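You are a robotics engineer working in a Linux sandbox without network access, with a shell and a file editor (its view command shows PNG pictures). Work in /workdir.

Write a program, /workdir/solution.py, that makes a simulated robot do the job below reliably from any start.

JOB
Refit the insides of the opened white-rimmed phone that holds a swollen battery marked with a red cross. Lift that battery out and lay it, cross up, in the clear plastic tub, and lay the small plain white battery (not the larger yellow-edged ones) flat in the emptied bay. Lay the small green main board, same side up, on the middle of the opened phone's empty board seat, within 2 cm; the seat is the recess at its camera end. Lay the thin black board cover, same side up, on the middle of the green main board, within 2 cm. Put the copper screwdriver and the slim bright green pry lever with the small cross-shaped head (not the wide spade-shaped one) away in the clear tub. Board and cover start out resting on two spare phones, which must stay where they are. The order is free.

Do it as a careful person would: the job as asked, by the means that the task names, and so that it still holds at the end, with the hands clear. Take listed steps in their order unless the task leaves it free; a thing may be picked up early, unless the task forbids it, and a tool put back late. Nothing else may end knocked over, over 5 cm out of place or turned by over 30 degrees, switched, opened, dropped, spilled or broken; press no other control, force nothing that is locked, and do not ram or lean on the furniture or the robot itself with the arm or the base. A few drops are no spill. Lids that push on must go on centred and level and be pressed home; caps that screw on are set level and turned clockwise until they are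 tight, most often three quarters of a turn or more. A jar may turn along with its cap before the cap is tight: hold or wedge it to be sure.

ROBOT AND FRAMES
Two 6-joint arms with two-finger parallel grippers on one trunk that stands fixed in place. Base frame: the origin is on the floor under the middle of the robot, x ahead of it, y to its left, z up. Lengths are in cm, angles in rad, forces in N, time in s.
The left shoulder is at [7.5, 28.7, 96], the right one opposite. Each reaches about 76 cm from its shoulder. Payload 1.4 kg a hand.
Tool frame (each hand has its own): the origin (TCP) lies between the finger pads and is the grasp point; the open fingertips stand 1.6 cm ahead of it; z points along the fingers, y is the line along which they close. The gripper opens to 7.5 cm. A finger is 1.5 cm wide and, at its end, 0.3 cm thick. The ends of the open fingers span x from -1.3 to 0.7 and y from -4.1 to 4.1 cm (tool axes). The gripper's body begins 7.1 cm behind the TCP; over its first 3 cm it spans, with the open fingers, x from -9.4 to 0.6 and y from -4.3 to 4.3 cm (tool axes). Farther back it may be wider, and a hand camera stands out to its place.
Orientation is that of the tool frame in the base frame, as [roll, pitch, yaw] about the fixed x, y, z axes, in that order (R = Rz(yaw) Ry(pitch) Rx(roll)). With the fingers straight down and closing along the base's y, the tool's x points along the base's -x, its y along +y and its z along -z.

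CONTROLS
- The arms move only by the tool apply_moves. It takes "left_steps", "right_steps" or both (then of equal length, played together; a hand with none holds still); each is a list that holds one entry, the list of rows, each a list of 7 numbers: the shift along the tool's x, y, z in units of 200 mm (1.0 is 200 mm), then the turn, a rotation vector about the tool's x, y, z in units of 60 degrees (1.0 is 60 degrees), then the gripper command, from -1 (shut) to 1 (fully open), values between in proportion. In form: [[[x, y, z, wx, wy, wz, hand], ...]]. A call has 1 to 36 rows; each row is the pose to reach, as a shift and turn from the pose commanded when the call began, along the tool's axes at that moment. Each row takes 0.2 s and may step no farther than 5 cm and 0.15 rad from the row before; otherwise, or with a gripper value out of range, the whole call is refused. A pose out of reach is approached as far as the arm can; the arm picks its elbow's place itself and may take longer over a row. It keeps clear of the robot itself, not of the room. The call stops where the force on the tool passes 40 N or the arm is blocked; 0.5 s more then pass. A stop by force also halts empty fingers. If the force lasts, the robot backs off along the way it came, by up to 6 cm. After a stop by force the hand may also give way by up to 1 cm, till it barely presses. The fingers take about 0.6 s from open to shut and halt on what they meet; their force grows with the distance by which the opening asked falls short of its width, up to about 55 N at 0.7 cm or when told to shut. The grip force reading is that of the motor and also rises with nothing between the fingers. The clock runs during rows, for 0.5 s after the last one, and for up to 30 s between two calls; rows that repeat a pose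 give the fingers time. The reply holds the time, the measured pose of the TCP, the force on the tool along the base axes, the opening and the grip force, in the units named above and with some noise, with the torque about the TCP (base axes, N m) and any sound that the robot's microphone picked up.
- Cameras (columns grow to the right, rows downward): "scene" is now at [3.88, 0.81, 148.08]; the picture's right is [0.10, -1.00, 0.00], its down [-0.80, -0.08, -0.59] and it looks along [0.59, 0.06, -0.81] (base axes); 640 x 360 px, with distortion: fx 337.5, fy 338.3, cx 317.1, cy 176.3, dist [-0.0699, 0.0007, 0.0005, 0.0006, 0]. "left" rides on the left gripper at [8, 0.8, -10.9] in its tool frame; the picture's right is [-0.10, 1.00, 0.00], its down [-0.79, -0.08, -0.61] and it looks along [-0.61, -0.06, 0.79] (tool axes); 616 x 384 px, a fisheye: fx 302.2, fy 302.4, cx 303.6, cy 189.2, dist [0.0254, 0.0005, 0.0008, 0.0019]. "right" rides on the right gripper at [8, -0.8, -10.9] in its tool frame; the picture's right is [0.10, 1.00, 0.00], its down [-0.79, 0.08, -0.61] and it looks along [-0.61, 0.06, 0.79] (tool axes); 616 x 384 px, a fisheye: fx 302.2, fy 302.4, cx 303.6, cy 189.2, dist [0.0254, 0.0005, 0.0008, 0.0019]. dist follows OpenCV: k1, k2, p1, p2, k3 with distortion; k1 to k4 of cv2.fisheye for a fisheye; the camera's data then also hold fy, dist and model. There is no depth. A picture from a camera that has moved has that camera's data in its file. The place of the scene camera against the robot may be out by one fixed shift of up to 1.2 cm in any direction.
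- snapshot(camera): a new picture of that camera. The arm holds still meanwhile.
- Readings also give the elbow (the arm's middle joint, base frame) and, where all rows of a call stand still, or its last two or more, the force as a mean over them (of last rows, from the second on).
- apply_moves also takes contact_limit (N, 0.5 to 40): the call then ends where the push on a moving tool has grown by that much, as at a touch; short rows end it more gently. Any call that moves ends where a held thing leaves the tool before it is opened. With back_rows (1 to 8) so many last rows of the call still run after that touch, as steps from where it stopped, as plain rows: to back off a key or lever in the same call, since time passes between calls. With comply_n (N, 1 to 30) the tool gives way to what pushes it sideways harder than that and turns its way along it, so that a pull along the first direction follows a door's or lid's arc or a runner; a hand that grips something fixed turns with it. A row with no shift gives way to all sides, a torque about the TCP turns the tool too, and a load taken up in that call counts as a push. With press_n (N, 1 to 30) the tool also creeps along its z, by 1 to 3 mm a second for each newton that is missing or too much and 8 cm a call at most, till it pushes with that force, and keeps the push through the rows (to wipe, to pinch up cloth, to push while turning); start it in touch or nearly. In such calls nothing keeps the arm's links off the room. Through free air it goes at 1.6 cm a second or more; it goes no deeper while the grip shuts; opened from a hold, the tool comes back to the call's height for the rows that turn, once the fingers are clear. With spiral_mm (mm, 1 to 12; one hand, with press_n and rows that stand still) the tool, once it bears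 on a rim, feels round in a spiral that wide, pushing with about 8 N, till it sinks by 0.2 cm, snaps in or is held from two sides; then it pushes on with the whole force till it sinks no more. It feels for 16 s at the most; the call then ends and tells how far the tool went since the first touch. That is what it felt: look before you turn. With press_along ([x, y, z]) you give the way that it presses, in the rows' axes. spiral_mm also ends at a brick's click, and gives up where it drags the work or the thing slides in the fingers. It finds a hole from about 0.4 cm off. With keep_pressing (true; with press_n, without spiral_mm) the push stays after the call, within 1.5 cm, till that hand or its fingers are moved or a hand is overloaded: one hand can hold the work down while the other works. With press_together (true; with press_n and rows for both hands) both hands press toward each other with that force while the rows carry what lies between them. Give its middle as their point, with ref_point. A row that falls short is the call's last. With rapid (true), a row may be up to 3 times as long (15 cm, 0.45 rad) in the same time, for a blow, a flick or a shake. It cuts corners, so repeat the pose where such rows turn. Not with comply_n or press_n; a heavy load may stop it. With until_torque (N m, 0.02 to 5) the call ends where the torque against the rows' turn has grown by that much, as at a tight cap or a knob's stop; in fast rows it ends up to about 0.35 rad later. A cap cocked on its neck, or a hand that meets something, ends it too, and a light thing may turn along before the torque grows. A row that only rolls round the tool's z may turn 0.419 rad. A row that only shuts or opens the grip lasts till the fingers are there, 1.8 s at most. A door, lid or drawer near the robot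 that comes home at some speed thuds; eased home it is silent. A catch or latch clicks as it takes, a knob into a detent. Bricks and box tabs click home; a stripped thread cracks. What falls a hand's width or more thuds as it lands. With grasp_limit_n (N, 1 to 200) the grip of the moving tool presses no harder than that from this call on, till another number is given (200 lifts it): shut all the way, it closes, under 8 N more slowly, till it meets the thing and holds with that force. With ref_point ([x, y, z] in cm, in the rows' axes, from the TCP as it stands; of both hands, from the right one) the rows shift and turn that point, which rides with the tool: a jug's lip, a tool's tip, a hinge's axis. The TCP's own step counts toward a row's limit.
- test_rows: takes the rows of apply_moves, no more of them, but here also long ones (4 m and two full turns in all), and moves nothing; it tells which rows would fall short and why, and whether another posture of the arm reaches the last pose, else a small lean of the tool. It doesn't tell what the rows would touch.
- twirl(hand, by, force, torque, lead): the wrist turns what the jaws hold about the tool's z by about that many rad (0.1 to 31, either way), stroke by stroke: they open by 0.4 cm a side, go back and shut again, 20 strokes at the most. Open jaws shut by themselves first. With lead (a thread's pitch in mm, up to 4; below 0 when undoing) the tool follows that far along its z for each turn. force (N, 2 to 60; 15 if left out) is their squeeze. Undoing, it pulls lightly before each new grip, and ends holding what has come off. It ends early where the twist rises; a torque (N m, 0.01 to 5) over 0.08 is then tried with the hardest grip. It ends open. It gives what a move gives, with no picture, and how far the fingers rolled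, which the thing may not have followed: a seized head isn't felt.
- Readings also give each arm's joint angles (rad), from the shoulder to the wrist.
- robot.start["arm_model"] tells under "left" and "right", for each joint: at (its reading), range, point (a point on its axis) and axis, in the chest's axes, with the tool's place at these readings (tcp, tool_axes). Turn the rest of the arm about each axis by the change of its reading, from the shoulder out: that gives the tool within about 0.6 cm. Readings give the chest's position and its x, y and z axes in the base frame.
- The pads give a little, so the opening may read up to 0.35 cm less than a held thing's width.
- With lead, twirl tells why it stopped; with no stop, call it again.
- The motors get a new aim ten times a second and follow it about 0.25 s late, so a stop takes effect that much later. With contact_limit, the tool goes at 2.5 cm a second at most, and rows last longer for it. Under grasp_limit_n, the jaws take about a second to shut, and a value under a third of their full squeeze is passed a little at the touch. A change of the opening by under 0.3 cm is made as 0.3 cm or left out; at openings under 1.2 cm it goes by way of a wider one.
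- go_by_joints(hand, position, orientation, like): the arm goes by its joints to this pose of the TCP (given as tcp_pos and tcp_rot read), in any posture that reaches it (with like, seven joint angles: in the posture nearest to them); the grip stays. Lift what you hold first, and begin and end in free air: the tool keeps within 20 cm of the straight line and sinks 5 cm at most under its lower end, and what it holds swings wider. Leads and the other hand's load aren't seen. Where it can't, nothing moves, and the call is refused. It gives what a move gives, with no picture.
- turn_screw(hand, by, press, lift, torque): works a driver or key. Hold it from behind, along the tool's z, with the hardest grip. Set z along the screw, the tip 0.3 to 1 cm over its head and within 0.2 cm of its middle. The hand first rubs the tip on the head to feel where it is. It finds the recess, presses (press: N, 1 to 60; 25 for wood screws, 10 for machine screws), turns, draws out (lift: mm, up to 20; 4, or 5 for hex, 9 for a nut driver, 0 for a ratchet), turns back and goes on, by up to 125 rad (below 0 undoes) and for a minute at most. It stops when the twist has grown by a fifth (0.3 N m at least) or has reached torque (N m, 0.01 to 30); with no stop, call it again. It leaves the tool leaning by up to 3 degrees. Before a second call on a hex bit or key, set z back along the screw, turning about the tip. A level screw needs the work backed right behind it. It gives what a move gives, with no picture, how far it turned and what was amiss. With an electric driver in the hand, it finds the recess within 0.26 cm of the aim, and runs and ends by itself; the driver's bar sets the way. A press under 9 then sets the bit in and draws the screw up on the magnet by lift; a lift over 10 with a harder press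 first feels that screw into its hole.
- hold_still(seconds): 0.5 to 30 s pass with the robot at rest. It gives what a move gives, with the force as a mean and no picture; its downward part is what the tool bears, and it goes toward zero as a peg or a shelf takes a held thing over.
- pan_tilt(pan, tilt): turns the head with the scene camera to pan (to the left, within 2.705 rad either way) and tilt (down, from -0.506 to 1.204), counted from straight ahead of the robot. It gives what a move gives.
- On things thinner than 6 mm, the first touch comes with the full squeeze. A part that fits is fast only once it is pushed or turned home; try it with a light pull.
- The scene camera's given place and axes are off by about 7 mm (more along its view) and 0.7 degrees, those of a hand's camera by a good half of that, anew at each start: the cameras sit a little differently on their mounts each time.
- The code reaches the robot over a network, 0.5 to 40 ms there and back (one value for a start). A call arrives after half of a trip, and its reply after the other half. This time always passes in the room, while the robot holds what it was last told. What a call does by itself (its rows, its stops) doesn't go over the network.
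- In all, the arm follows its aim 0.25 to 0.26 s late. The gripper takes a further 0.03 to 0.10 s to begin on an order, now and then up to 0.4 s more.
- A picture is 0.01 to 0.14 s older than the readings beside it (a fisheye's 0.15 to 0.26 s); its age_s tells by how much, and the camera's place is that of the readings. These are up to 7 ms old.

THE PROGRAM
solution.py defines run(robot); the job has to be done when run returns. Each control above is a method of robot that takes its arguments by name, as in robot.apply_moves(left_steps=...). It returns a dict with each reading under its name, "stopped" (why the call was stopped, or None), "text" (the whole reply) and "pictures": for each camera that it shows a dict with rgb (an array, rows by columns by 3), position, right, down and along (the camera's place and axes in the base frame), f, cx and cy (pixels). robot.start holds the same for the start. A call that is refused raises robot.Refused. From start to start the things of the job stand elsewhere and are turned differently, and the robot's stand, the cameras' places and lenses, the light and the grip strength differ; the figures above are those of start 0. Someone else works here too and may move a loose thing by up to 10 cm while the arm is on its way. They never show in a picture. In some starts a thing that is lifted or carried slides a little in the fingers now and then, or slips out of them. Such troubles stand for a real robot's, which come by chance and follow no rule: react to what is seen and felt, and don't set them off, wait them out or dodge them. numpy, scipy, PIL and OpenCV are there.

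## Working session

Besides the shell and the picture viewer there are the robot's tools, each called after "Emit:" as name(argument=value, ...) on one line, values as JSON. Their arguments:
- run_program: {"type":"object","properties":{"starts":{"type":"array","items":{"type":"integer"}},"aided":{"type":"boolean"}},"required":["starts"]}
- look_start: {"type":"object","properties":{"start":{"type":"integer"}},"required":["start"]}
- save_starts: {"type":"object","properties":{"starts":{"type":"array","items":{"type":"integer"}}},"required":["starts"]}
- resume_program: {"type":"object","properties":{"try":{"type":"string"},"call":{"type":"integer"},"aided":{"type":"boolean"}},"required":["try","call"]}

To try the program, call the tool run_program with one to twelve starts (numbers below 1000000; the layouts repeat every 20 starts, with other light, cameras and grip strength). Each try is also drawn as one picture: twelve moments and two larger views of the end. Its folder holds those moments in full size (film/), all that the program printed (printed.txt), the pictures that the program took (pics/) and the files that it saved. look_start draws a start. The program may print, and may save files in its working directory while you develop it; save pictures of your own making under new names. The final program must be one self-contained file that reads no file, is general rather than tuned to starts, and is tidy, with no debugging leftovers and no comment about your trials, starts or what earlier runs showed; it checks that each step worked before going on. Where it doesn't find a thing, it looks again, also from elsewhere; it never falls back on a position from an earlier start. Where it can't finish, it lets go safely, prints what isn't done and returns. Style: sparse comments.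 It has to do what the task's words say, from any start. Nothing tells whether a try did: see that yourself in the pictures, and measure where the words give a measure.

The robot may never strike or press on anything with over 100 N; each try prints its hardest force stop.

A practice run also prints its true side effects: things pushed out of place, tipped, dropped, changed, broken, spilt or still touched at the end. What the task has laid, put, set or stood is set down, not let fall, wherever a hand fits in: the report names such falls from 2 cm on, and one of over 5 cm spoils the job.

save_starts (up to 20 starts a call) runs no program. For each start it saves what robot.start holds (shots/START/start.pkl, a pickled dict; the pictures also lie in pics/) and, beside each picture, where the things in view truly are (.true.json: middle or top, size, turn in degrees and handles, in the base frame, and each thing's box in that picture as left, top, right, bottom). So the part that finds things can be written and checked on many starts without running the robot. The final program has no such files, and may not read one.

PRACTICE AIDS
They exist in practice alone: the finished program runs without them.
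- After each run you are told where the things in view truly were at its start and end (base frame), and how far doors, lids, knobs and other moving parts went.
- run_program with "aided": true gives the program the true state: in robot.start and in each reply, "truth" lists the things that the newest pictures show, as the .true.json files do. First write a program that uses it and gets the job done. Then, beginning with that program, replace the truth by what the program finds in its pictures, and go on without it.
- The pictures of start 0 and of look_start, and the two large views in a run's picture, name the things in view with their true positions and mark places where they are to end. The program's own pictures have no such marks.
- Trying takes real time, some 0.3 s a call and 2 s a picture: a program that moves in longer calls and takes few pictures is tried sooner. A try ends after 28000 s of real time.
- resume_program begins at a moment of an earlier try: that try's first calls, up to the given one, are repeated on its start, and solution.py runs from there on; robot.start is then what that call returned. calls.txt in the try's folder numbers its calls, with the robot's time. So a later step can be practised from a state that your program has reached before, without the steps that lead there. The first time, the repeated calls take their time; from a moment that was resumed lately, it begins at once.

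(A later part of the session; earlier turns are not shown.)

```bash
cd /workdir; ls; ls runs; ls runs/008_start28 | head -30; wc dev/src/*; cat runs/008_start28/out.txt | cut -c1-220
```

```text
dev
pics
runs
shots
solution.py
start0
002_start1
003_start8
004_start0
004_start1
004_start19
004_start6
005_start0
005_start1
005_start6
006_start1
006_start6
007_start20
007_start22
007_start23
007_start27
007_start29
007_start30
007_start32
007_start33
007_start34
007_start35
007_start36
007_start39
008_start21
008_start28
calls.txt
film
film.png
log.pkl
notes.pkl
out.txt
pics
printed.txt
solution.py
  104   340  2731 dev/src/10_geometry.py
  187  1150  9150 dev/src/20_view.py
  360  2604 18699 dev/src/30_shapes.py
  237  1207 10491 dev/src/40_arm.py
  168   952  8581 dev/src/50_bench.py
  305  1650 14238 dev/src/60_job.py
 1361  7903 63890 total
[18]     view 6 l 0.97 [1.41 1.62 0.48 1.   1.31 0.07]
[18]     view 8 l 0.96 [-0.19 -0.16  0.02  0.21 -0.21  0.16]
[18]     view 10 l 0.97 [-0.2   0.17 -0.37  0.25  0.13 -0.11]
[18]     view 14 r 0.96 [1.05 0.49 0.33 0.03 1.44 0.79]
[18]     view 16 r 0.96 [ 0.12  0.23  0.14 -0.23 -0.13 -0.7 ]
[18]     view 18 r 0.97 [ 0.29  0.23 -0.35 -0.41 -0.07  0.16]
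[18] scale [ 0.   -1.18 -0.05 -0.67 -1.35 -0.15] [1.2  1.48 0.46 1.61 2.27 0.33]
[18]     view 6 l 0.97 [1.56 1.57 0.49 1.06 1.56 0.06]
[18]     view 8 l 0.96 [-0.12 -0.14  0.03  0.18 -0.1   0.18]
[18]     view 10 l 0.97 [-0.23  0.1  -0.33  0.26  0.21 -0.01]
[18]     view 14 r 0.97 [1.22 0.49 0.32 0.08 1.69 0.86]
[18]     view 16 r 0.96 [ 0.09  0.24  0.11 -0.18 -0.19 -0.82]
[18]     view 18 r 0.97 [ 0.32  0.19 -0.33 -0.31  0.    0.27]
[18] ===== swollen battery
[18]   plan swollen battery right 0.52 lean -0.0 width 5.8 tub [0.  0.  1.7] 0.0
[20]     view 20 r 0.98 [ 0.15 -0.08  0.24  0.64 -0.47  0.34]
[20]     see swollen battery 1.5 score 0.67 seen 1.0 [45.06  1.21 76.31] yaw -0.15 tilt 0.0 true [44.3, -0.1, 76.8] [76.3, 77.2]
[22]     view 22 r 0.98 [-0.12  0.04 -0.06 -0.69  0.55 -0.21]
[22]     see swollen battery 1.5 score 0.68 seen 1.0 [45.08  1.15 76.29] yaw -0.01 tilt 0.0 true [44.3, -0.1, 76.8] [76.3, 77.2]
[22]    hover [ 0.32  0.13  0.25  0.92 -0.73  0.36]
[26]     view 26 r 0.98 [-0.06  0.12  0.05 -0.01  0.11  0.22]
[26]     see swollen battery 1.5 score 0.69 seen 1.0 [45.09  1.15 76.31] yaw -0.03 tilt 0.0 true [44.3, -0.1, 76.8] [76.3, 77.2]
[26]    hover [-0.06 -0.15 -0.14 -0.18  0.03 -0.3 ]
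[27]     lower [ 0.21  0.27 -1.04  0.57 -0.31  0.24] 0
[28]     lower [-0.25 -0.13 -1.11 -0.29  0.27  0.1 ] 1
[29]     lower [-0.07 -0.11 -0.68 -0.18  0.21 -0.18] 0
[30]     lower [-0.06 -0.01 -0.54 -0.    0.16  0.23] 0
[31]     lower [-0.03 -0.03 -0.49 -0.07  0.22  0.  ] 1
[32]     lower [-0.16  0.08 -0.49  0.05 -0.02  0.23] 2
[33]     view 33 r 0.97 [ 0.02  0.   -0.03  0.06 -0.09  0.07]
[33]     see swollen battery 1.5 score 0.55 seen 1.0 [45.09  1.17 76.29] yaw -0.04 tilt 0.0 true [44.3, -0.1, 76.8] [76.3, 77.2]
[33]    touch [-0.2   0.08 -0.49 -0.01  0.07  0.15] tip [44.69  1.09 76.78]
[35]    gripped 5.72
[37]    lifted 5.72
[38]     view 38 r 0.98 [ 0.12 -0.03 -0.27 -0.09  0.13 -0.08]
[38]     see swollen battery held score 0.53 seen 0.88 [45.04  1.03 77.64] yaw 1.49 tilt 2.13 true [44.4, -0.3, 78.3] [77.8, 78.7]
[40]     view 40 r 0.94 [-0.09  0.28 -0.07  0.48  0.31  0.26]
[40]     see swollen battery held score 0.58 seen 0.88 [ 53.37 -14.6   80.14] yaw 89.5 tilt 2.26 true [52.6, -15.6, 80.7] [80.2, 81.2]
[40]     see tub 1.5 score 0.49 seen 0.5 [ 53.77 -14.81  76.  ] yaw 89.28 tilt 0.0 true [53.0, -16.0, 78.0] [76.0, 80.0]
[42]     view 42 r 0.93 [ 0.06 -0.03 -0.03  0.22  0.02  0.17]
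[42]     see swollen battery held score 0.56 seen 0.88 [ 53.65 -14.79  79.26] yaw 89.62 tilt 0.36 true [52.9, -15.8, 79.8] [79.2, 80.5]
[42]     see tub 1.5 score 0.42 seen 0.48 [ 53.79 -14.99  76.  ] yaw 90.39 tilt 0.0 true [53.0, -16.0, 78.0] [76.0, 80.0]
[42]    hover [-0.2  -0.14  0.04  0.11  0.35  0.77]
[43]     lower [-0.08  0.29 -1.43  0.74  0.35  0.37] 0
[44]     lower [-0.06  0.01 -1.01 -0.17 -0.14 -0.21] 0
[45]     lower [ 0.07 -0.05 -0.74 -0.29 -0.03  0.08] 0
[46]     lower [-0.07 -0.15 -0.37 -0.17 -0.03 -0.15] 0
[47]     lower [ 0.1  -0.12  0.02 -0.11 -0.04  0.08] 0
[48]     lower [-0.04 -0.08  0.25 -0.28 -0.15 -0.15] 0
[49]     lower [0.03 0.08 0.31 0.01 0.07 0.09] 1
[50]     lower [-0.12  0.01  0.39  0.12 -0.22 -0.09] 2
[51]     view 51 r 0.92 [ 0.13 -0.16  0.05  0.14 -0.18  0.  ]
[51]     see swollen battery held score 0.57 seen 0.88 [ 53.96 -15.01  77.48] yaw 90.31 tilt 1.17 true [53.1, -16.0, 78.1] [77.6, 78.7]
[51]     see tub 1.5 score 0.33 seen 0.34 [ 53.73 -14.61  76.  ] yaw 89.25 tilt 0.0 true [53.0, -16.0, 78.0] [76.0, 80.0]
[51]     see tub 11 score 0.35 seen 0.58 [ 51.2  -17.17  76.  ] yaw -0.8 tilt 0.0 true [53.0, -16.0, 78.0] [76.0, 80.0]
[51] TROUBLE swollen battery the tub is not where it was
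[52]     lower [ 0.03  0.02  0.    0.11 -0.12 -0.  ] 1
[53]     lower [ 0.02  0.04  0.01  0.23 -0.12 -0.  ] 2
[57]     view 57 r 0.96 [-0.35  0.13  0.01 -0.26 -0.19  0.77]
[57]     see tub 1.5 score 0.78 seen 0.83 [ 53.82 -14.78  75.9 ] yaw 89.39 tilt 0.0 true [53.0, -16.0, 78.0] [76.0, 80.0]
[57] ===== screwdriver
[57]   plan screwdriver right 0.44 lean -0.0 width 0.75 tub [ 0.  -3.6  1.7] 3.14
[59]     view 59 r 0.97 [ 0.08  0.05  0.28 -0.03 -0.13 -0.46]
[59]     see screwdriver 1.5 score 0.49 seen 0.99 [40.88 -8.65 76.14] yaw 0.03 tilt 0.0 true [40.6, -10.0, 76.5] [75.7, 77.4]
[61]     view 61 r 0.97 [ 0.    0.02 -0.02 -0.13  0.01 -0.13]
[61]     see screwdriver 1.5 score 0.31 seen 1.0 [40.74 -8.7  76.43] yaw -0.23 tilt 0.0 true [40.6, -10.0, 76.5] [75.7, 77.4]
[61]    hover [ 0.1  -0.01  0.57  0.23 -0.26 -0.26]
[62]     lower [ 0.29  0.16 -0.38  0.06 -0.49  0.42] 0
[63]     lower [ 0.16 -0.02 -0.06  0.06 -0.04 -0.16] 0
[64]     lower [-0.18 -0.04  0.12 -0.17  0.25 -0.11] 0
[65]     lower [-0.02 -0.1   0.27  0.12  0.02  0.12] 0
[66]     lower [-0.12 -0.01  0.3  -0.06  0.02  0.12] 1
[67]     lower [-0.04 -0.14  0.31 -0.17  0.25 -0.  ] 2
[68]     view 68 r 0.96 [-0.   -0.   -0.04 -0.03 -0.16  0.03]
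[68]     see screwdriver 1.5 score 0.2 seen 1.0 [40.97 -8.63 76.13] yaw -1.52 tilt 0.0 true [40.6, -10.0, 76.5] [75.7, 77.4]
[68]     see screwdriver 11 score 0.21 seen 0.98 [39.58 -8.81 77.77] yaw -1.08 tilt 0.0 true [40.6, -10.0, 76.5] [75.7, 77.4]
[68] TROUBLE screwdriver the screwdriver is not where it was
[72]     view 72 r 0.97 [-0.08  0.17 -0.07  0.08 -0.16  0.23]
[72]     see screwdriver 1.5 score 0.33 seen 0.99 [41.07 -8.74 75.72] yaw -1.23 tilt 0.0 true [40.6, -10.0, 76.5] [75.7, 77.4]
[72]   plan screwdriver right 0.44 lean -0.0 width 0.75 tub [ 0.  -3.6  1.7] 3.14
[74]     view 74 r 0.97 [-0.03 -0.02  0.1  -0.1   0.04  0.08]
[74]     see screwdriver 1.5 score 0.35 seen 1.0 [41.34 -8.62 74.12] yaw 0.29 tilt 0.0 true [40.6, -10.0, 76.5] [75.7, 77.4]
[80]     view 80 r 0.96 [ 0.03 -0.05  0.1   0.03 -0.11 -0.15]
[80]     see screwdriver 1.5 score 0.37 seen 1.0 [42.53 -8.64 74.13] yaw -0.65 tilt 0.0 true [40.6, -10.0, 76.5] [75.7, 77.4]
[80]    hover [ 1.09 -0.02 -0.5  -0.08 -0.03 -0.81]
[84] TROUBLE screwdriver the right arm stopped short: None
[90]     view 90 r 0.98 [-0.02  0.13 -0.16 -0.01 -0.03 -0.  ]
[90]     see screwdriver 1.5 score 0.39 seen 0.98 [41.91 -8.59 75.95] yaw -1.4 tilt 0.0 true [40.6, -10.0, 76.5] [75.7, 77.4]
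[90]   plan screwdriver right 0.45 lean -0.0 width 0.75 tub [ 0.  -3.6  1.7] 3.14
[92]     view 92 r 0.97 [ 0.01 -0.08  0.1  -0.22  0.33 -0.08]
[92]     see screwdriver 1.5 score 0.39 seen 0.98 [40.85 -8.66 76.09] yaw -0.37 tilt 0.0 true [40.6, -10.0, 76.5] [75.7, 77.4]
[94]     view 94 r 0.97 [ 0.01  0.05 -0.02  0.07 -0.14 -0.13]
[94]     see screwdriver 1.5 score 0.38 seen 1.0 [40.74 -8.73 76.41] yaw -0.18 tilt 0.0 true [40.6, -10.0, 76.5] [75.7, 77.4]
[94]    hover [ 0.    0.12  0.62  0.41 -0.09 -0.11]
[95]     lower [ 0.21 -0.05 -0.51  0.12 -0.2  -0.12] 0
[96]     lower [ 0.11  0.1  -0.22  0.06 -0.31  0.06] 0
[97]     lower [ 0.04 -0.03  0.07  0.18  0.2  -0.07] 0
[98]     lower [ 0.03  0.12  0.33  0.12 -0.09  0.05] 0
[99]     lower [ 0.11 -0.06  0.38  0.12 -0.14 -0.07] 1
[100]     lower [ 0.01  0.05  0.38  0.06 -0.03 -0.07] 2
[101]     view 101 r 0.96 [-0.04  0.05  0.05  0.02 -0.09  0.12]
[101]     see screwdriver 1.5 score 0.3 seen 1.0 [40.96 -8.62 76.12] yaw -1.25 tilt 0.0 true [40.6, -10.0, 76.5] [75.7, 77.4]
[101]    touch [ 0.26  0.13  0.03  0.04  0.06 -1.26] tip [39.6  -8.71 76.09]
[103]    gripped 0.64
[105]    lifted 0.64
[106]     view 106 r 0.96 [ 0.03 -0.01 -0.26  0.04 -0.01  0.01]
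[106]     see screwdriver held score 0.0 seen 0.43 [40.81 -8.63 77.61] yaw 0.67 tilt 3.46 true [40.7, -10.0, 78.1] [77.2, 79.0]
[108]     view 108 r 0.91 [-0.07  0.16  0.14 -0.04  0.2   0.43]
[108]     see screwdriver held score 0.0 seen 0.43 [ 57.31 -14.61  81.05] yaw -89.39 tilt 0.15 true [56.4, -16.4, 81.5] [80.7, 82.4]
[108]     see tub 1.5 score 0.69 seen 0.52 [ 53.83 -14.93  75.9 ] yaw 89.44 tilt 0.0 true [53.0, -16.0, 78.0] [76.0, 80.0]
[111]     view 111 r 0.89 [-0.   -0.02 -0.04 -0.06 -0.03 -0.05]
[111]     see screwdriver held score 0.0 seen 0.42 [ 57.06 -14.73  79.11] yaw -90.46 tilt 3.96 true [56.4, -16.6, 79.6] [78.7, 80.5]
[111]     see tub 1.5 score 0.49 seen 0.46 [ 53.81 -14.8   75.9 ] yaw 89.32 tilt 0.0 true [53.0, -16.0, 78.0] [76.0, 80.0]
[111]    hover [-0.23  0.11  0.17  0.24  0.26 -0.07]
[112]     lower [ 0.22 -0.25 -1.4  -0.46 -0.12 -0.17] 1
[113]     lower [ 0.    0.17 -0.7   0.34 -0.13  0.24] 0
[114]     lower [-0.08 -0.04 -0.53 -0.05  0.27  0.05] 0
[115]     lower [-0.02 -0.09 -0.23 -0.23  0.1  -0.06] 0
[116]     lower [ 0.02 -0.11 -0.09 -0.17 -0.02 -0.05] 0
[117]     lower [ 0.05 -0.35  0.13 -0.76 -0.41 -0.04] 0
[118]     lower [ 0.11 -0.23  0.2  -0.58 -0.24  0.13] 1
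[119]     lower [ 0.06 -0.24  0.14 -0.47 -0.24  0.01] 2
[120]     view 120 r 0.9 [ 0.1  -0.12  0.1  -0.15 -0.13 -0.12]
[120]     see screwdriver held score 0.0 seen 0.39 [ 57.72 -15.04  77.6 ] yaw -89.44 tilt 0.82 true [56.8, -16.5, 78.0] [77.1, 79.0]
[120]     see tub 1.5 score 0.48 seen 0.41 [ 53.81 -14.71  75.9 ] yaw 89.51 tilt 0.0 true [53.0, -16.0, 78.0] [76.0, 80.0]
[120]    touch [-0.21 -0.35  0.02 -0.6  -0.09  0.32] tip [ 57.6  -13.62  77.54]
[121] !! apply_moves None {'right hand out of reach, approached as far as the arm can': "row 1 (row 1: the arm can't take that pose from this posture; short by 0.0 cm and 0.052 rad)"}
[121] TROUBLE screwdriver the right arm stopped short: None
[122]     lower [ 0.03  0.04  0.26 -2.31 -0.98  0.06] 0
[123]     lower [ 0.07  0.11  0.31 -2.19 -0.97  0.11] 1
[124]     lower [ 0.08  0.09  0.33 -2.42 -0.97  0.12] 2
[130]     view 130 r 0.95 [-0.25 -0.1   0.23 -0.1  -0.15 -0.07]
[130]     see screwdriver 1.5 score 0.6 seen 1.0 [ 59.28 -14.38  75.04] yaw -90.38 tilt 0.0 true [57.5, -16.3, 76.8] [76.4, 77.2]
[130] ===== pry lever
[130]   plan pry lever right 0.4 lean -0.0 width 0.7 tub [ 0.  -3.6  1.7] 0.0
[132]     view 132 r 0.97 [ 0.21 -0.08  0.49  0.03  0.36  0.09]
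[132]     see pry lever 1.5 score 0.8 seen 1.0 [ 38.77 -12.85  75.99] yaw -90.2 tilt 0.0 true [38.0, -14.1, 76.2] [76.0, 76.5]
[135]     view 135 r 0.93 [ 0.02 -0.01 -0.14 -0.16  0.19  0.11]
[135]     see pry lever 1.5 score 0.76 seen 1.0 [ 38.78 -12.96  76.09] yaw -90.49 tilt 0.0 true [38.0, -14.1, 76.2] [76.0, 76.5]
[135]    hover [ 0.05 -0.11  0.37 -0.43 -0.32 -0.45]
[136]     lower [-0.15  0.15 -0.69  0.34  0.46  0.09] 0
[137]     lower [ 0.2  -0.17 -0.32 -0.3  -0.33  0.07] 0
[138]     lower [ 0.06 -0.22 -0.25 -0.42 -0.44 -0.22] 1
[139]     lower [ 0.22 -0.19 -0.21 -0.41 -0.33  0.13] 2
[140]     view 140 r 0.92 [ 0.03  0.01  0.04  0.05  0.01 -0.03]
[140]     see pry lever 1.5 score 0.85 seen 1.0 [ 38.73 -12.91  76.  ] yaw -90.56 tilt 0.0 true [38.0, -14.1, 76.2] [76.0, 76.5]
[140]    touch [ 0.25 -0.11 -0.34 -0.43 -0.28  0.09] tip [ 38.61 -14.06  76.34]
[142]    gripped 0.62
[144]    lifted 0.62
[145]     view 145 r 0.92 [-0.05 -0.01 -0.03  0.08  0.03  0.25]
[145]     see pry lever held score 0.53 seen 0.46 [ 38.5  -12.85  77.72] yaw -91.37 tilt 1.47 true [37.8, -14.1, 77.9] [77.7, 78.2]
[148]     view 148 r 0.91 [-0.07  0.19  0.02  0.01  0.15  0.32]
[148]     see pry lever held score 0.53 seen 0.46 [ 57.34 -14.5   80.63] yaw 90.31 tilt 0.04 true [56.5, -15.5, 81.3] [80.9, 81.6]
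[148]     see tub 1.5 score 0.68 seen 0.52 [ 53.79 -14.9   75.9 ] yaw 89.4 tilt 0.0 true [53.0, -16.0, 78.0] [76.0, 80.0]
[151]     view 151 r 0.89 [-0.09 -0.03 -0.22  0.03  0.1  -0.19]
[151]     see pry lever held score 0.63 seen 0.46 [ 56.96 -15.02  78.82] yaw 89.3 tilt 1.03 true [56.3, -16.0, 79.6] [79.3, 80.0]
[151]     see tub 1.5 score 0.32 seen 0.46 [ 53.62 -14.73  75.9 ] yaw 89.2 tilt 0.0 true [53.0, -16.0, 78.0] [76.0, 80.0]
[151]     see tub 11 score 0.31 seen 0.46 [ 53.66 -14.8   75.9 ] yaw 88.36 tilt 0.0 true [53.0, -16.0, 78.0] [76.0, 80.0]
[151] TROUBLE pry lever the tub is not where it was
[152]     lower [ 0.02  0.12  0.27  0.17 -0.   -0.06] 0
[153]     lower [-0.05 -0.02  0.62 -0.12  0.12  0.  ] 0
[154]     lower [ 0.02  0.17  0.97  0.4   0.11 -0.12] 0
[155]     lower [-0.05  0.04  1.28  0.16  0.12  0.17] 0
[156]     lower [ 0.1  -0.01  1.63 -0.13 -0.29 -0.21] 0
[157]     lower [-0.   -0.12  1.82 -0.19 -0.16  0.19] 0
[158]     lower [ 0.14 -0.11  1.89 -0.42 -0.17 -0.21] 1
[159]     lower [-0.05 -0.14  1.91 -0.25 -0.05  0.07] 2
[163]     view 163 r 0.96 [-0.06  0.03  0.09  0.12 -0.35 -0.64]
[163]     see tub 1.5 score 0.73 seen 0.8 [ 53.8  -14.79  75.9 ] yaw 89.52 tilt 0.0 true [53.0, -16.0, 78.0] [76.0, 80.0]
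[163] ===== white battery
[163]    off [ -2.74 -26.95  -0.35] 157.84 0.0
[163]   plan white battery right 4.28 lean 12.0 width 5.8 None [41.87 -8.72 76.  ] 2.34
[165]     view 165 r 0.96 [-0.18  0.1  -0.08  0.43 -0.29  0.37]
[165]     see white battery 1.5 score 0.79 seen 1.0 [ 42.13 -25.75  75.79] yaw 157.17 tilt 0.0 true [41.1, -26.8, 76.2] [76.0, 76.4]
[168]     view 168 r 0.96 [-0.   -0.08 -0.16 -0.04 -0.   -0.09]
[168]     see white battery 1.5 score 0.79 seen 1.0 [ 42.19 -25.77  75.84] yaw 157.31 tilt 0.0 true [41.1, -26.8, 76.2] [76.0, 76.4]
[168]    hover [ 0.18  0.19  0.27  0.39 -0.25  0.08]
[169]     lower [-0.17 -0.2  -0.55 -0.32  0.62 -0.32] 0
[170]     lower [-0.02  0.02 -0.16  0.01 -0.13  0.11] 0
[171]     lower [ 0.08 -0.04 -0.06  0.01 -0.19 -0.12] 0
[172]     lower [ 0.03  0.04 -0.05  0.13 -0.13  0.13] 1
[173]     lower [ 0.03  0.03 -0.01 -0.16 -0.18  0.07] 2
[174]     view 174 r 0.98 [-0.02  0.05  0.08  0.02 -0.07 -0.  ]
[174]     see white battery 1.5 score 0.74 seen 1.0 [ 42.11 -25.78  75.84] yaw 157.03 tilt 0.0 true [41.1, -26.8, 76.2] [76.0, 76.4]
[174]    touch [-0.01 -0.06 -0.1  -0.21 -0.13 -0.2 ] tip [ 42.14 -25.73  75.94]
[176]    gripped 5.72
[178]    lifted 5.72
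[179]     view 179 r 0.95 [ 0.   -0.01 -0.16 -0.01  0.11  0.01]
[179]     see white battery held score 0.74 seen 0.82 [ 42.08 -25.7   77.34] yaw 157.27 tilt 0.87 true [41.0, -26.8, 77.7] [77.5, 78.0]
[181]     view 181 r 0.97 [ 0.19  0.02  0.2  -0.22  0.36 -0.13]
[181]     see white battery held score 0.64 seen 0.82 [41.82 -8.77 78.89] yaw 134.28 tilt 0.65 true [40.7, -9.9, 79.0] [78.7, 79.3]
< truncated lines 240-411 >
...1 score 0.46 seen 1.0 [ 53.42 -14.51  76.72] yaw 0.56 tilt 0.0 true [22.2, -41.8, 0.2] [0.0, 0.4]
[295]     see white battery 1.5 score 0.2 seen 1.0 [ 56.63 -20.59  76.83] yaw 179.3 tilt 0.0 true [22.2, -41.8, 0.2] [0.0, 0.4]
[295]     see white battery 11 score 0.55 seen 1.0 [ 52.97 -14.84  77.42] yaw -89.34 tilt 0.0 true [22.2, -41.8, 0.2] [0.0, 0.4]
[297]     view 297 r 0.96 [-0.27  0.03 -0.15 -0.19  0.13  0.05]
[297]     see white battery 1.5 score 0.05 seen 1.0 [57.55 -7.06 75.7 ] yaw 26.89 tilt 0.0 true [22.2, -41.8, 0.2] [0.0, 0.4]
[297]     see white battery 11 score 0.66 seen 1.0 [ 53.19 -15.28  77.22] yaw -89.1 tilt 0.0 true [22.2, -41.8, 0.2] [0.0, 0.4]
[297]    off [  8.33 -16.51   0.87] -88.61 0.0
[297]   plan white battery right 0.6 lean 6.0 width 5.8 phone [-1.9  -0.1   0.35] 0.0
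[299]     view 299 r 0.93 [ 0.06  0.24  0.44  0.13 -0.23  0.43]
[299]     see white battery 1.5 score 0.54 seen 1.0 [ 52.98 -15.92  77.59] yaw -88.77 tilt 0.0 true [22.2, -41.8, 0.2] [0.0, 0.4]
[299]     see white battery 11 score 0.55 seen 1.0 [ 52.79 -15.8   77.01] yaw -178.76 tilt 0.0 true [22.2, -41.8, 0.2] [0.0, 0.4]
[299] TROUBLE white battery the white battery is not where it was
[303]     view 303 r 0.96 [-0.04 -0.02 -0.11 -0.06 -0.2  -0.4 ]
[303]     see white battery 1.5 score 0.69 seen 1.0 [ 53.12 -15.14  76.83] yaw -178.94 tilt 0.0 true [22.2, -41.8, 0.2] [0.0, 0.4]
[303]    off [  8.26 -16.37   0.48] -178.45 0.0
[303]   plan white battery right 4.31 lean 12.0 width 5.8 None [41.87 -8.72 76.  ] 2.35
[305]     view 305 r 0.96 [-0.04  0.06 -0.08  0.    0.15 -0.07]
[305]     see white battery 1.5 score 0.56 seen 1.0 [ 53.14 -15.12  77.01] yaw -178.96 tilt 0.0 true [22.2, -41.8, 0.2] [0.0, 0.4]
[305]     see white battery 11 score 0.55 seen 1.0 [ 53.15 -15.12  77.  ] yaw -178.94 tilt 0.0 true [22.2, -41.8, 0.2] [0.0, 0.4]
[305] TROUBLE white battery the white battery is not where it was
[309]     view 309 r 0.96 [-0.04  0.15 -0.05 -0.04 -0.32  0.39]
[309]     see white battery 1.5 score 0.71 seen 1.0 [ 53.1  -15.14  76.84] yaw -179.06 tilt 0.0 true [22.2, -41.8, 0.2] [0.0, 0.4]
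[309]    off [  8.24 -16.37   0.49] -178.57 0.0
[309]   plan white battery right 4.31 lean 12.0 width 5.8 None [41.87 -8.72 76.  ] 2.35
[311]     view 311 r 0.96 [ 0.02  0.01 -0.06 -0.17  0.37 -0.16]
[311]     see white battery 1.5 score 0.53 seen 1.0 [ 53.14 -15.12  77.  ] yaw -178.87 tilt 0.0 true [22.2, -41.8, 0.2] [0.0, 0.4]
[311]     see white battery 11 score 0.53 seen 1.0 [ 53.14 -15.12  77.  ] yaw -178.87 tilt 0.0 true [22.2, -41.8, 0.2] [0.0, 0.4]
[311] TROUBLE white battery the white battery is not where it was
[315]     view 315 r 0.96 [-0.05  0.15 -0.04  0.05 -0.36  0.17]
[315]     see white battery 1.5 score 0.7 seen 1.0 [ 53.1  -15.13  76.84] yaw -178.85 tilt 0.0 true [22.2, -41.8, 0.2] [0.0, 0.4]
[315]    off [  8.24 -16.36   0.49] -178.36 0.0
[315]   plan white battery right 4.31 lean 12.0 width 5.8 None [41.87 -8.72 76.  ] 2.35
[317]     view 317 r 0.96 [-0.01 -0.05 -0.06  0.03  0.2  -0.27]
[317]     see white battery 1.5 score 0.56 seen 1.0 [ 53.16 -15.12  77.  ] yaw -179.05 tilt 0.0 true [22.2, -41.8, 0.2] [0.0, 0.4]
[317]     see white battery 11 score 0.56 seen 1.0 [ 53.15 -15.12  77.01] yaw -179.02 tilt 0.0 true [22.2, -41.8, 0.2] [0.0, 0.4]
[317] TROUBLE white battery the white battery is not where it was
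[319] ===== main board
[319]    off [4.22 9.72 0.5 ]
[319]   plan main board left 1.44 lean 18.0 width 5.4 phone [4.45 0.   0.5 ] 1.57
[323]     view 323 l 0.96 [ 0.01 -0.08 -0.1   0.   -0.03  0.16]
[323]     see main board 1.5 score 0.73 seen 1.0 [55.57 11.1  76.89] yaw 136.72 tilt 0.0 true [54.4, 9.8, 77.1] [77.0, 77.2]
[327]     view 327 l 0.96 [ 0.05 -0.06 -0.01 -0.05 -0.04 -0.03]
[327]     see main board 1.5 score 0.7 seen 1.0 [55.59 11.1  76.91] yaw 137.0 tilt 0.0 true [54.4, 9.8, 77.1] [77.0, 77.2]
[327]    hover [ 0.22 -0.01  0.15 -0.25 -0.31  0.24]
[328]     lower [-0.18 -0.07 -0.49 -0.16  0.26 -0.16] 0
[329]     lower [ 0.17  0.01 -0.14 -0.05  0.1  -0.07] 0
[330]     lower [-0.01 -0.09 -0.07  0.01  0.09 -0.06] 1
[331]     lower [-0.   -0.05 -0.09 -0.04 -0.25 -0.14] 2
[332]     view 332 l 0.96 [-0.03 -0.12  0.04  0.1  -0.05 -0.02]
[332]     see main board 1.5 score 0.68 seen 1.0 [55.6  11.09 76.94] yaw 136.77 tilt 0.0 true [54.4, 9.8, 77.1] [77.0, 77.2]
[332]    touch [ 0.08 -0.01 -0.12 -0.07 -0.15 -0.35] tip [55.53 11.03 77.05]
[334]    gripped 5.34
[336]    lifted 5.34
[337]     view 337 l 0.96 [-0.1   0.01 -0.31  0.09  0.37 -0.04]
[337]     see main board held score 0.7 seen 0.88 [55.57 11.04 78.34] yaw 136.96 tilt 1.04 true [54.6, 9.7, 78.8] [78.7, 78.9]
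[339]     view 339 l 0.97 [ 0.11  0.14 -0.03  0.06  0.07  0.32]
[339]     see main board held score 0.64 seen 0.88 [51.36  1.66 78.37] yaw 89.52 tilt 0.3 true [50.1, 0.4, 78.6] [78.5, 78.7]
[339]     see phone 1.5 score 0.0 seen 0.36 [48.47  2.91 76.  ] yaw -3.82 tilt 0.0
[339]     see phone 11 score 0.2 seen 0.76 [55.48 11.72 76.  ] yaw 89.68 tilt 0.0
[339] TROUBLE main board the phone is not where it was
[340]     lower [ 0.15 -0.02  0.54  0.    0.01  0.01] 0
[341]     lower [ 0.06 -0.14  0.53 -0.09 -0.29  0.25] 1
[342]     lower [ 0.14 -0.02  0.95 -0.16 -0.22  0.07] 0
[343]     lower [ 0.04 -0.16  1.37 -0.16 -0.22 -0.16] 0
[344]     lower [ 0.11 -0.    1.69 -0.16 -0.22 -0.04] 0
[345]     lower [-0.03 -0.08  1.97 -0.1  -0.1  -0.13] 0
[346]     lower [ 0.2  -0.07  2.62 -0.15 -0.27  0.14] 0
[347]     lower [-0.21  0.14  2.58  0.17  0.42  0.09] 1
[348]     lower [-0.34  0.2   2.6   0.37  0.6  -0.12] 2
[352]     view 352 l 0.97 [-0.21 -0.08  0.15  0.08  0.07 -0.38]
[352]     see phone 1.5 score 0.04 seen 0.88 [46.37  0.99 75.98] yaw -176.32 tilt 0.0
[352]     see phone 11 score 0.11 seen 0.85 [54.09 -9.32 75.96] yaw 82.8 tilt 0.0
[357]     view 357 r 0.96 [-0.02 -0.17 -0.03 -0.09 -0.18 -0.1 ]
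[357]     see phone 1.5 score 0.23 seen 1.0 [ 51.89 -14.75  76.17] yaw 89.52 tilt 0.0
[357]     see phone 11 score 0.33 seen 0.79 [ 55.82 -21.47  76.21] yaw 179.2 tilt 0.0
[359]     view 359 r 0.96 [-0.04  0.57 -0.12  0.32 -0.16  0.43]
[359]     see phone 1.5 score 0.24 seen 1.0 [ 51.83 -18.89  75.86] yaw 89.34 tilt 0.0
[359]     see phone 11 score 0.33 seen 0.81 [ 56.16 -21.07  75.45] yaw -0.48 tilt 0.0
[361]     view 361 r 0.96 [-0.01  0.23  0.57 -0.11 -0.45 -0.13]
[361]     see phone 1.5 score 0.29 seen 0.9 [ 56.17 -20.14  75.58] yaw 179.34 tilt 0.0
[361]     see phone 11 score 0.31 seen 1.0 [ 54.77 -14.89  75.98] yaw -90.58 tilt 0.0
[363]     view 363 r 0.96 [ 0.02 -0.26 -0.39 -0.03  0.43 -0.29]
[363]     see phone 1.5 score 0.03 seen 0.97 [46.41  2.67 76.07] yaw -3.32 tilt 0.0
[363]     see phone 11 score 0.16 seen 0.6 [52.09 -9.76 76.41] yaw -177.23 tilt 0.0
[365]     view 365 r 0.96 [ 0.2   0.25 -0.16  0.15 -0.18  0.45]
[365]     see phone 1.5 score 0.13 seen 0.93 [ 40.83 -37.48  76.1 ] yaw -138.21 tilt 0.0
[365]     see phone 11 score 0.32 seen 0.63 [ 49.71 -39.91  76.24] yaw 176.79 tilt 0.0
[367]     view 367 r 0.97 [-0.05 -0.31 -0.01  0.07 -0.2   0.  ]
[367]     see phone 1.5 score 0.18 seen 1.0 [ 40.5  -20.16  76.06] yaw -0.75 tilt 0.0
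[367]     see phone 11 score 0.3 seen 0.73 [ 48.37 -22.98  75.47] yaw -87.52 tilt 0.0
[369]     view 369 r 0.98 [ 0.   -0.06 -0.06  0.05 -0.09 -0.32]
[369]     see phone 1.5 score 0.01 seen 0.92 [38.49 -6.76 76.09] yaw 68.06 tilt 0.0
[369]     see phone 11 score 0.17 seen 0.64 [ 50.91 -15.03  75.91] yaw 90.82 tilt 0.0
[373]     view 373 l 0.98 [ 0.04  0.2   0.1   0.02 -0.14  0.1 ]
[373]     see phone 1.5 score 0.07 seen 0.9 [41.38 11.44 76.03] yaw -86.12 tilt 0.0
[373]     see phone 11 score 0.11 seen 0.76 [43.09 16.99 76.41] yaw 42.21 tilt 0.0
[375]     view 375 l 0.97 [ 0.09 -0.01 -0.01 -0.29 -0.15 -0.16]
[375]     see phone 1.5 score 0.01 seen 0.89 [41.5  25.11 76.  ] yaw -97.81 tilt 0.0
[375]     see phone 11 score 0.2 seen 0.7 [45.01 16.71 74.88] yaw -0.47 tilt 0.0
[379]     view 379 r 0.94 [-0.08  0.   -0.12  0.51  0.26 -0.13]
[379]     see phone 1.5 score 0.21 seen 0.97 [ 55.51 -36.16  76.06] yaw -101.63 tilt 0.0
[379]     see phone 11 score 0.26 seen 0.98 [ 56.39 -26.82  76.35] yaw -89.01 tilt 0.0
[381]     view 381 r 0.96 [-0.12  0.14 -0.   -0.3  -0.05 -0.25]
[381]     see phone 1.5 score 0.22 seen 0.89 [ 56.17 -19.98  75.87] yaw -178.1 tilt 0.0
[381]     see phone 11 score 0.3 seen 1.0 [ 54.68 -14.76  76.06] yaw -90.59 tilt 0.0
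[383]     view 383 r 0.96 [ 0.13 -0.1  -0.16 -0.23 -0.07 -0.07]
[383]     see phone 1.5 score 0.07 seen 1.0 [54.95 -6.4  75.82] yaw 90.44 tilt 0.0
[383]     see phone 11 score 0.24 seen 1.0 [ 54.65 -14.79  76.12] yaw 90.06 tilt 0.0
[387]     view 387 l 0.96 [-0.21 -0.19 -0.02  0.08  0.09 -0.05]
[387]     see phone 1.5 score 0.09 seen 1.0 [55.51 11.56 75.59] yaw 89.72 tilt 0.0
[387]     see phone 11 score 0.1 seen 1.0 [55.5  11.55 75.62] yaw 89.7 tilt 0.0
[389]     view 389 l 0.95 [ 0.36 -0.13  0.06 -0.29  0.34 -0.09]
[389]     see phone 1.5 score 0.02 seen 0.9 [56.76 25.62 76.24] yaw 88.45 tilt 0.0
[389]     see phone 11 score 0.17 seen 0.59 [61.41 15.97 76.33] yaw 179.88 tilt 0.0
[389] TROUBLE main board the phone is nowhere to be seen
[391] ===== board cover
[391]    off [-9.3  13.76 -1.37]
[391]   plan board cover left 1.21 lean 18.0 width 6.9 phone [4.45 0.   0.7 ] 0.0
[393]     view 393 l 0.98 [-0.13  0.2   0.12 -0.32 -0.23  0.02]
[393]     see board cover 1.5 score 0.72 seen 1.0 [42.03 15.4  77.15] yaw -0.93 tilt 0.0 true [41.0, 14.0, 77.1] [77.0, 77.2]
[397]     view 397 l 0.98 [-0.02  0.02 -0.15  0.03 -0.01  0.05]
[397]     see board cover 1.5 score 0.65 seen 1.0 [41.99 15.41 77.14] yaw -0.99 tilt 0.0 true [41.0, 14.0, 77.1] [77.0, 77.2]
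[397]    hover [ 0.14  0.02  0.2   0.01 -0.14  0.09]
[398]     lower [-0.34  0.02 -0.52  0.28  0.54  0.02] 0
[399]     lower [ 0.29 -0.06 -0.01 -0.21 -0.38  0.25] 0
[400]     lower [ 0.2  -0.21  0.   -0.11 -0.32 -0.23] 1
[401]     lower [ 0.01  0.05  0.01  0.   -0.15  0.21] 2
[402]     view 402 l 0.98 [-0.01 -0.01  0.09 -0.11 -0.12 -0.04]
[402]     see board cover 1.5 score 0.66 seen 1.0 [42.16 15.31 77.14] yaw -0.58 tilt 0.0 true [41.2, 13.9, 77.1] [77.0, 77.2]
[402]    touch [ 0.17 -0.02 -0.1   0.11 -0.03  0.66] tip [41.99 15.33 77.25]
[404]    gripped 6.88
[406]    lifted 6.88
[407]     view 407 l 0.98 [ 0.02 -0.02 -0.11  0.11  0.09  0.05]
[407]     see board cover held score 0.67 seen 0.93 [42.7  15.09 78.75] yaw -1.39 tilt 0.37 true [41.6, 13.7, 78.8] [78.7, 78.9]
[409]     view 409 l 0.98 [ 0.19 -0.07 -0.11  0.24  0.12  0.27]
[409]     see board cover held score 0.71 seen 0.93 [51.39  1.26 78.78] yaw -0.17 tilt 0.82 true [50.3, 0.0, 78.9] [78.9, 79.0]
[409]     see phone 1.5 score 0.02 seen 0.25 [47.02  1.43 76.  ] yaw 3.21 tilt 0.0
[409]     see phone 11 score 0.2 seen 0.75 [55.49 11.68 76.  ] yaw 89.74 tilt 0.0
[409] TROUBLE board cover the phone is not where it was
[410]     lower [ 0.03 -0.04  0.45  0.01 -0.    0.12] 0
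[411]     lower [-0.05  0.09  0.65  0.27  0.13 -0.3 ] 0
[412]     lower [ 0.04  0.01  1.06 -0.21 -0.05  0.05] 0
[413]     lower [-0.06 -0.03  1.26  0.17 -0.28 -0.11] 0
[414]     lower [ 0.28 -0.13  1.98 -0.2  -0.34  0.24] 0
[415]     lower [-0.01  0.02  2.17  0.17  0.06  0.02] 0
[416]     lower [-0.08  0.09  2.52  0.12 -0.05 -0.  ] 0
[417]     lower [-0.13  0.17  2.72  0.28  0.35  0.01] 0
[418]     lower [-0.06  0.    2.8   0.01  0.18 -0.08] 1
[419]     lower [-0.04  0.03  2.83  0.01  0.01 -0.03] 2
[423]     view 423 l 0.97 [-0.16 -0.06  0.07  0.   -0.15 -0.24]
[423]     see phone 1.5 score 0.07 seen 0.79 [45.98  0.78 76.11] yaw -1.32 tilt 0.0
[423]     see phone 11 score 0.12 seen 0.84 [53.21 -9.61 76.39] yaw 89.32 tilt 0.0
[428]     view 428 r 0.96 [-0.16 -0.26  0.26  0.18 -0.19 -0.14]
[428]     see phone 1.5 score 0.25 seen 1.0 [ 51.85 -14.94  76.48] yaw 89.48 tilt 0.0
[428]     see phone 11 score 0.31 seen 0.82 [ 56.12 -21.72  75.68] yaw -0.19 tilt 0.0
[430]     view 430 r 0.96 [-0.1   0.58 -0.16  0.02  0.21  0.16]
[430]     see phone 1.5 score 0.29 seen 0.89 [ 56.28 -20.24  75.38] yaw 179.06 tilt 0.0
[430]     see phone 11 score 0.34 seen 0.77 [ 54.21 -20.24  75.09] yaw 179.1 tilt 0.0
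[432]     view 432 r 0.96 [ 0.3  -0.24 -0.4   0.08 -0.25 -0.38]
[432]     see phone 1.5 score 0.25 seen 1.0 [ 51.62 -16.72  76.62] yaw -90.86 tilt 0.0
[432]     see phone 11 score 0.36 seen 0.64 [ 50.05 -20.62  75.9 ] yaw 179.73 tilt 0.0
[434]     view 434 r 0.96 [-0.04 -0.12  0.05 -0.06  0.22 -0.19]
[434]     see phone 1.5 score 0.04 seen 0.96 [46.99  1.7  75.79] yaw 0.71 tilt 0.0
[434]     see phone 11 score 0.19 seen 0.62 [52.49 -9.73 76.05] yaw 179.56 tilt 0.0
[436]     view 436 r 0.96 [ 0.25  0.34 -0.13  0.15 -0.32  0.74]
[436]     see phone 1.5 score 0.13 seen 0.98 [ 39.72 -36.2   76.07] yaw -53.83 tilt 0.0
[436]     see phone 11 score 0.31 seen 0.62 [ 49.7  -39.89  76.2 ] yaw 176.88 tilt 0.0
[438]     view 438 r 0.96 [-0.04 -0.34  0.   -0.03 -0.16 -0.06]
[438]     see phone 1.5 score 0.19 seen 0.93 [ 40.07 -20.22  76.01] yaw 41.28 tilt 0.0
[438]     see phone 11 score 0.27 seen 0.73 [ 50.55 -18.4   76.46] yaw -178.77 tilt 0.0
[440]     view 440 r 0.98 [ 0.03 -0.04  0.02  0.07 -0.09 -0.4 ]
[440]     see phone 1.5 score 0.01 seen 0.98 [40.57 -6.89 75.97] yaw 75.28 tilt 0.0
[440]     see phone 11 score 0.18 seen 0.7 [ 48.32 -16.17  76.21] yaw -95.57 tilt 0.0
[444]     view 444 l 0.98 [ 0.01  0.1   0.07  0.1  -0.08  0.06]
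[444]     see phone 1.5 score 0.05 seen 0.97 [41.37 11.85 76.07] yaw -48.59 tilt 0.0
[444]     see phone 11 score 0.13 seen 0.91 [42.38 13.26 75.1 ] yaw 89.3 tilt 0.0
[446]     view 446 l 0.97 [ 0.08 -0.08  0.01 -0.24 -0.13 -0.13]
[446]     see phone 1.5 score 0.01 seen 0.93 [40.73 25.96 76.09] yaw 104.7 tilt 0.0
[446]     see phone 11 score 0.15 seen 0.69 [44.81 16.9  75.87] yaw -0.55 tilt 0.0
[450]     view 450 r 0.95 [-0.05  0.11 -0.06  0.44  0.16  0.07]
[450]     see phone 1.5 score 0.22 seen 0.97 [ 55.6  -36.08  75.94] yaw -101.51 tilt 0.0
[450]     see phone 11 score 0.25 seen 0.79 [ 64.72 -40.07  75.8 ] yaw -179.67 tilt 0.0
[452]     view 452 r 0.96 [-0.15 -0.02  0.01 -0.32 -0.12 -0.38]
[452]     see phone 1.5 score 0.22 seen 1.0 [ 55.27 -21.16  75.74] yaw -88.49 tilt 0.0
[452]     see phone 11 score 0.35 seen 1.0 [ 53.99 -16.08  76.38] yaw -90.68 tilt 0.0
[454]     view 454 r 0.96 [ 0.1  -0.01 -0.23 -0.3   0.1   0.02]
[454]     see phone 1.5 score 0.07 seen 1.0 [54.82 -4.31 75.83] yaw 91.9 tilt 0.0
[454]     see phone 11 score 0.25 seen 1.0 [ 54.64 -14.76  76.13] yaw 90.2 tilt 0.0
[458]     view 458 l 0.96 [-0.18 -0.06 -0.02  0.18  0.06  0.08]
[458]     see phone 1.5 score 0.09 seen 1.0 [55.43 11.5  75.71] yaw 89.83 tilt 0.0
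[458]     see phone 11 score 0.1 seen 1.0 [55.44 11.51 75.7 ] yaw 89.86 tilt 0.0
[460]     view 460 l 0.95 [ 0.24 -0.14  0.1  -0.32  0.37 -0.15]
[460]     see phone 1.5 score 0.03 seen 0.89 [56.7  25.68 76.47] yaw 88.05 tilt 0.0
[460]     see phone 11 score 0.15 seen 0.59 [61.58 15.84 75.9 ] yaw -179.93 tilt 0.0
[460] TROUBLE board cover the phone is nowhere to be seen
[465] cpu 97.53
```

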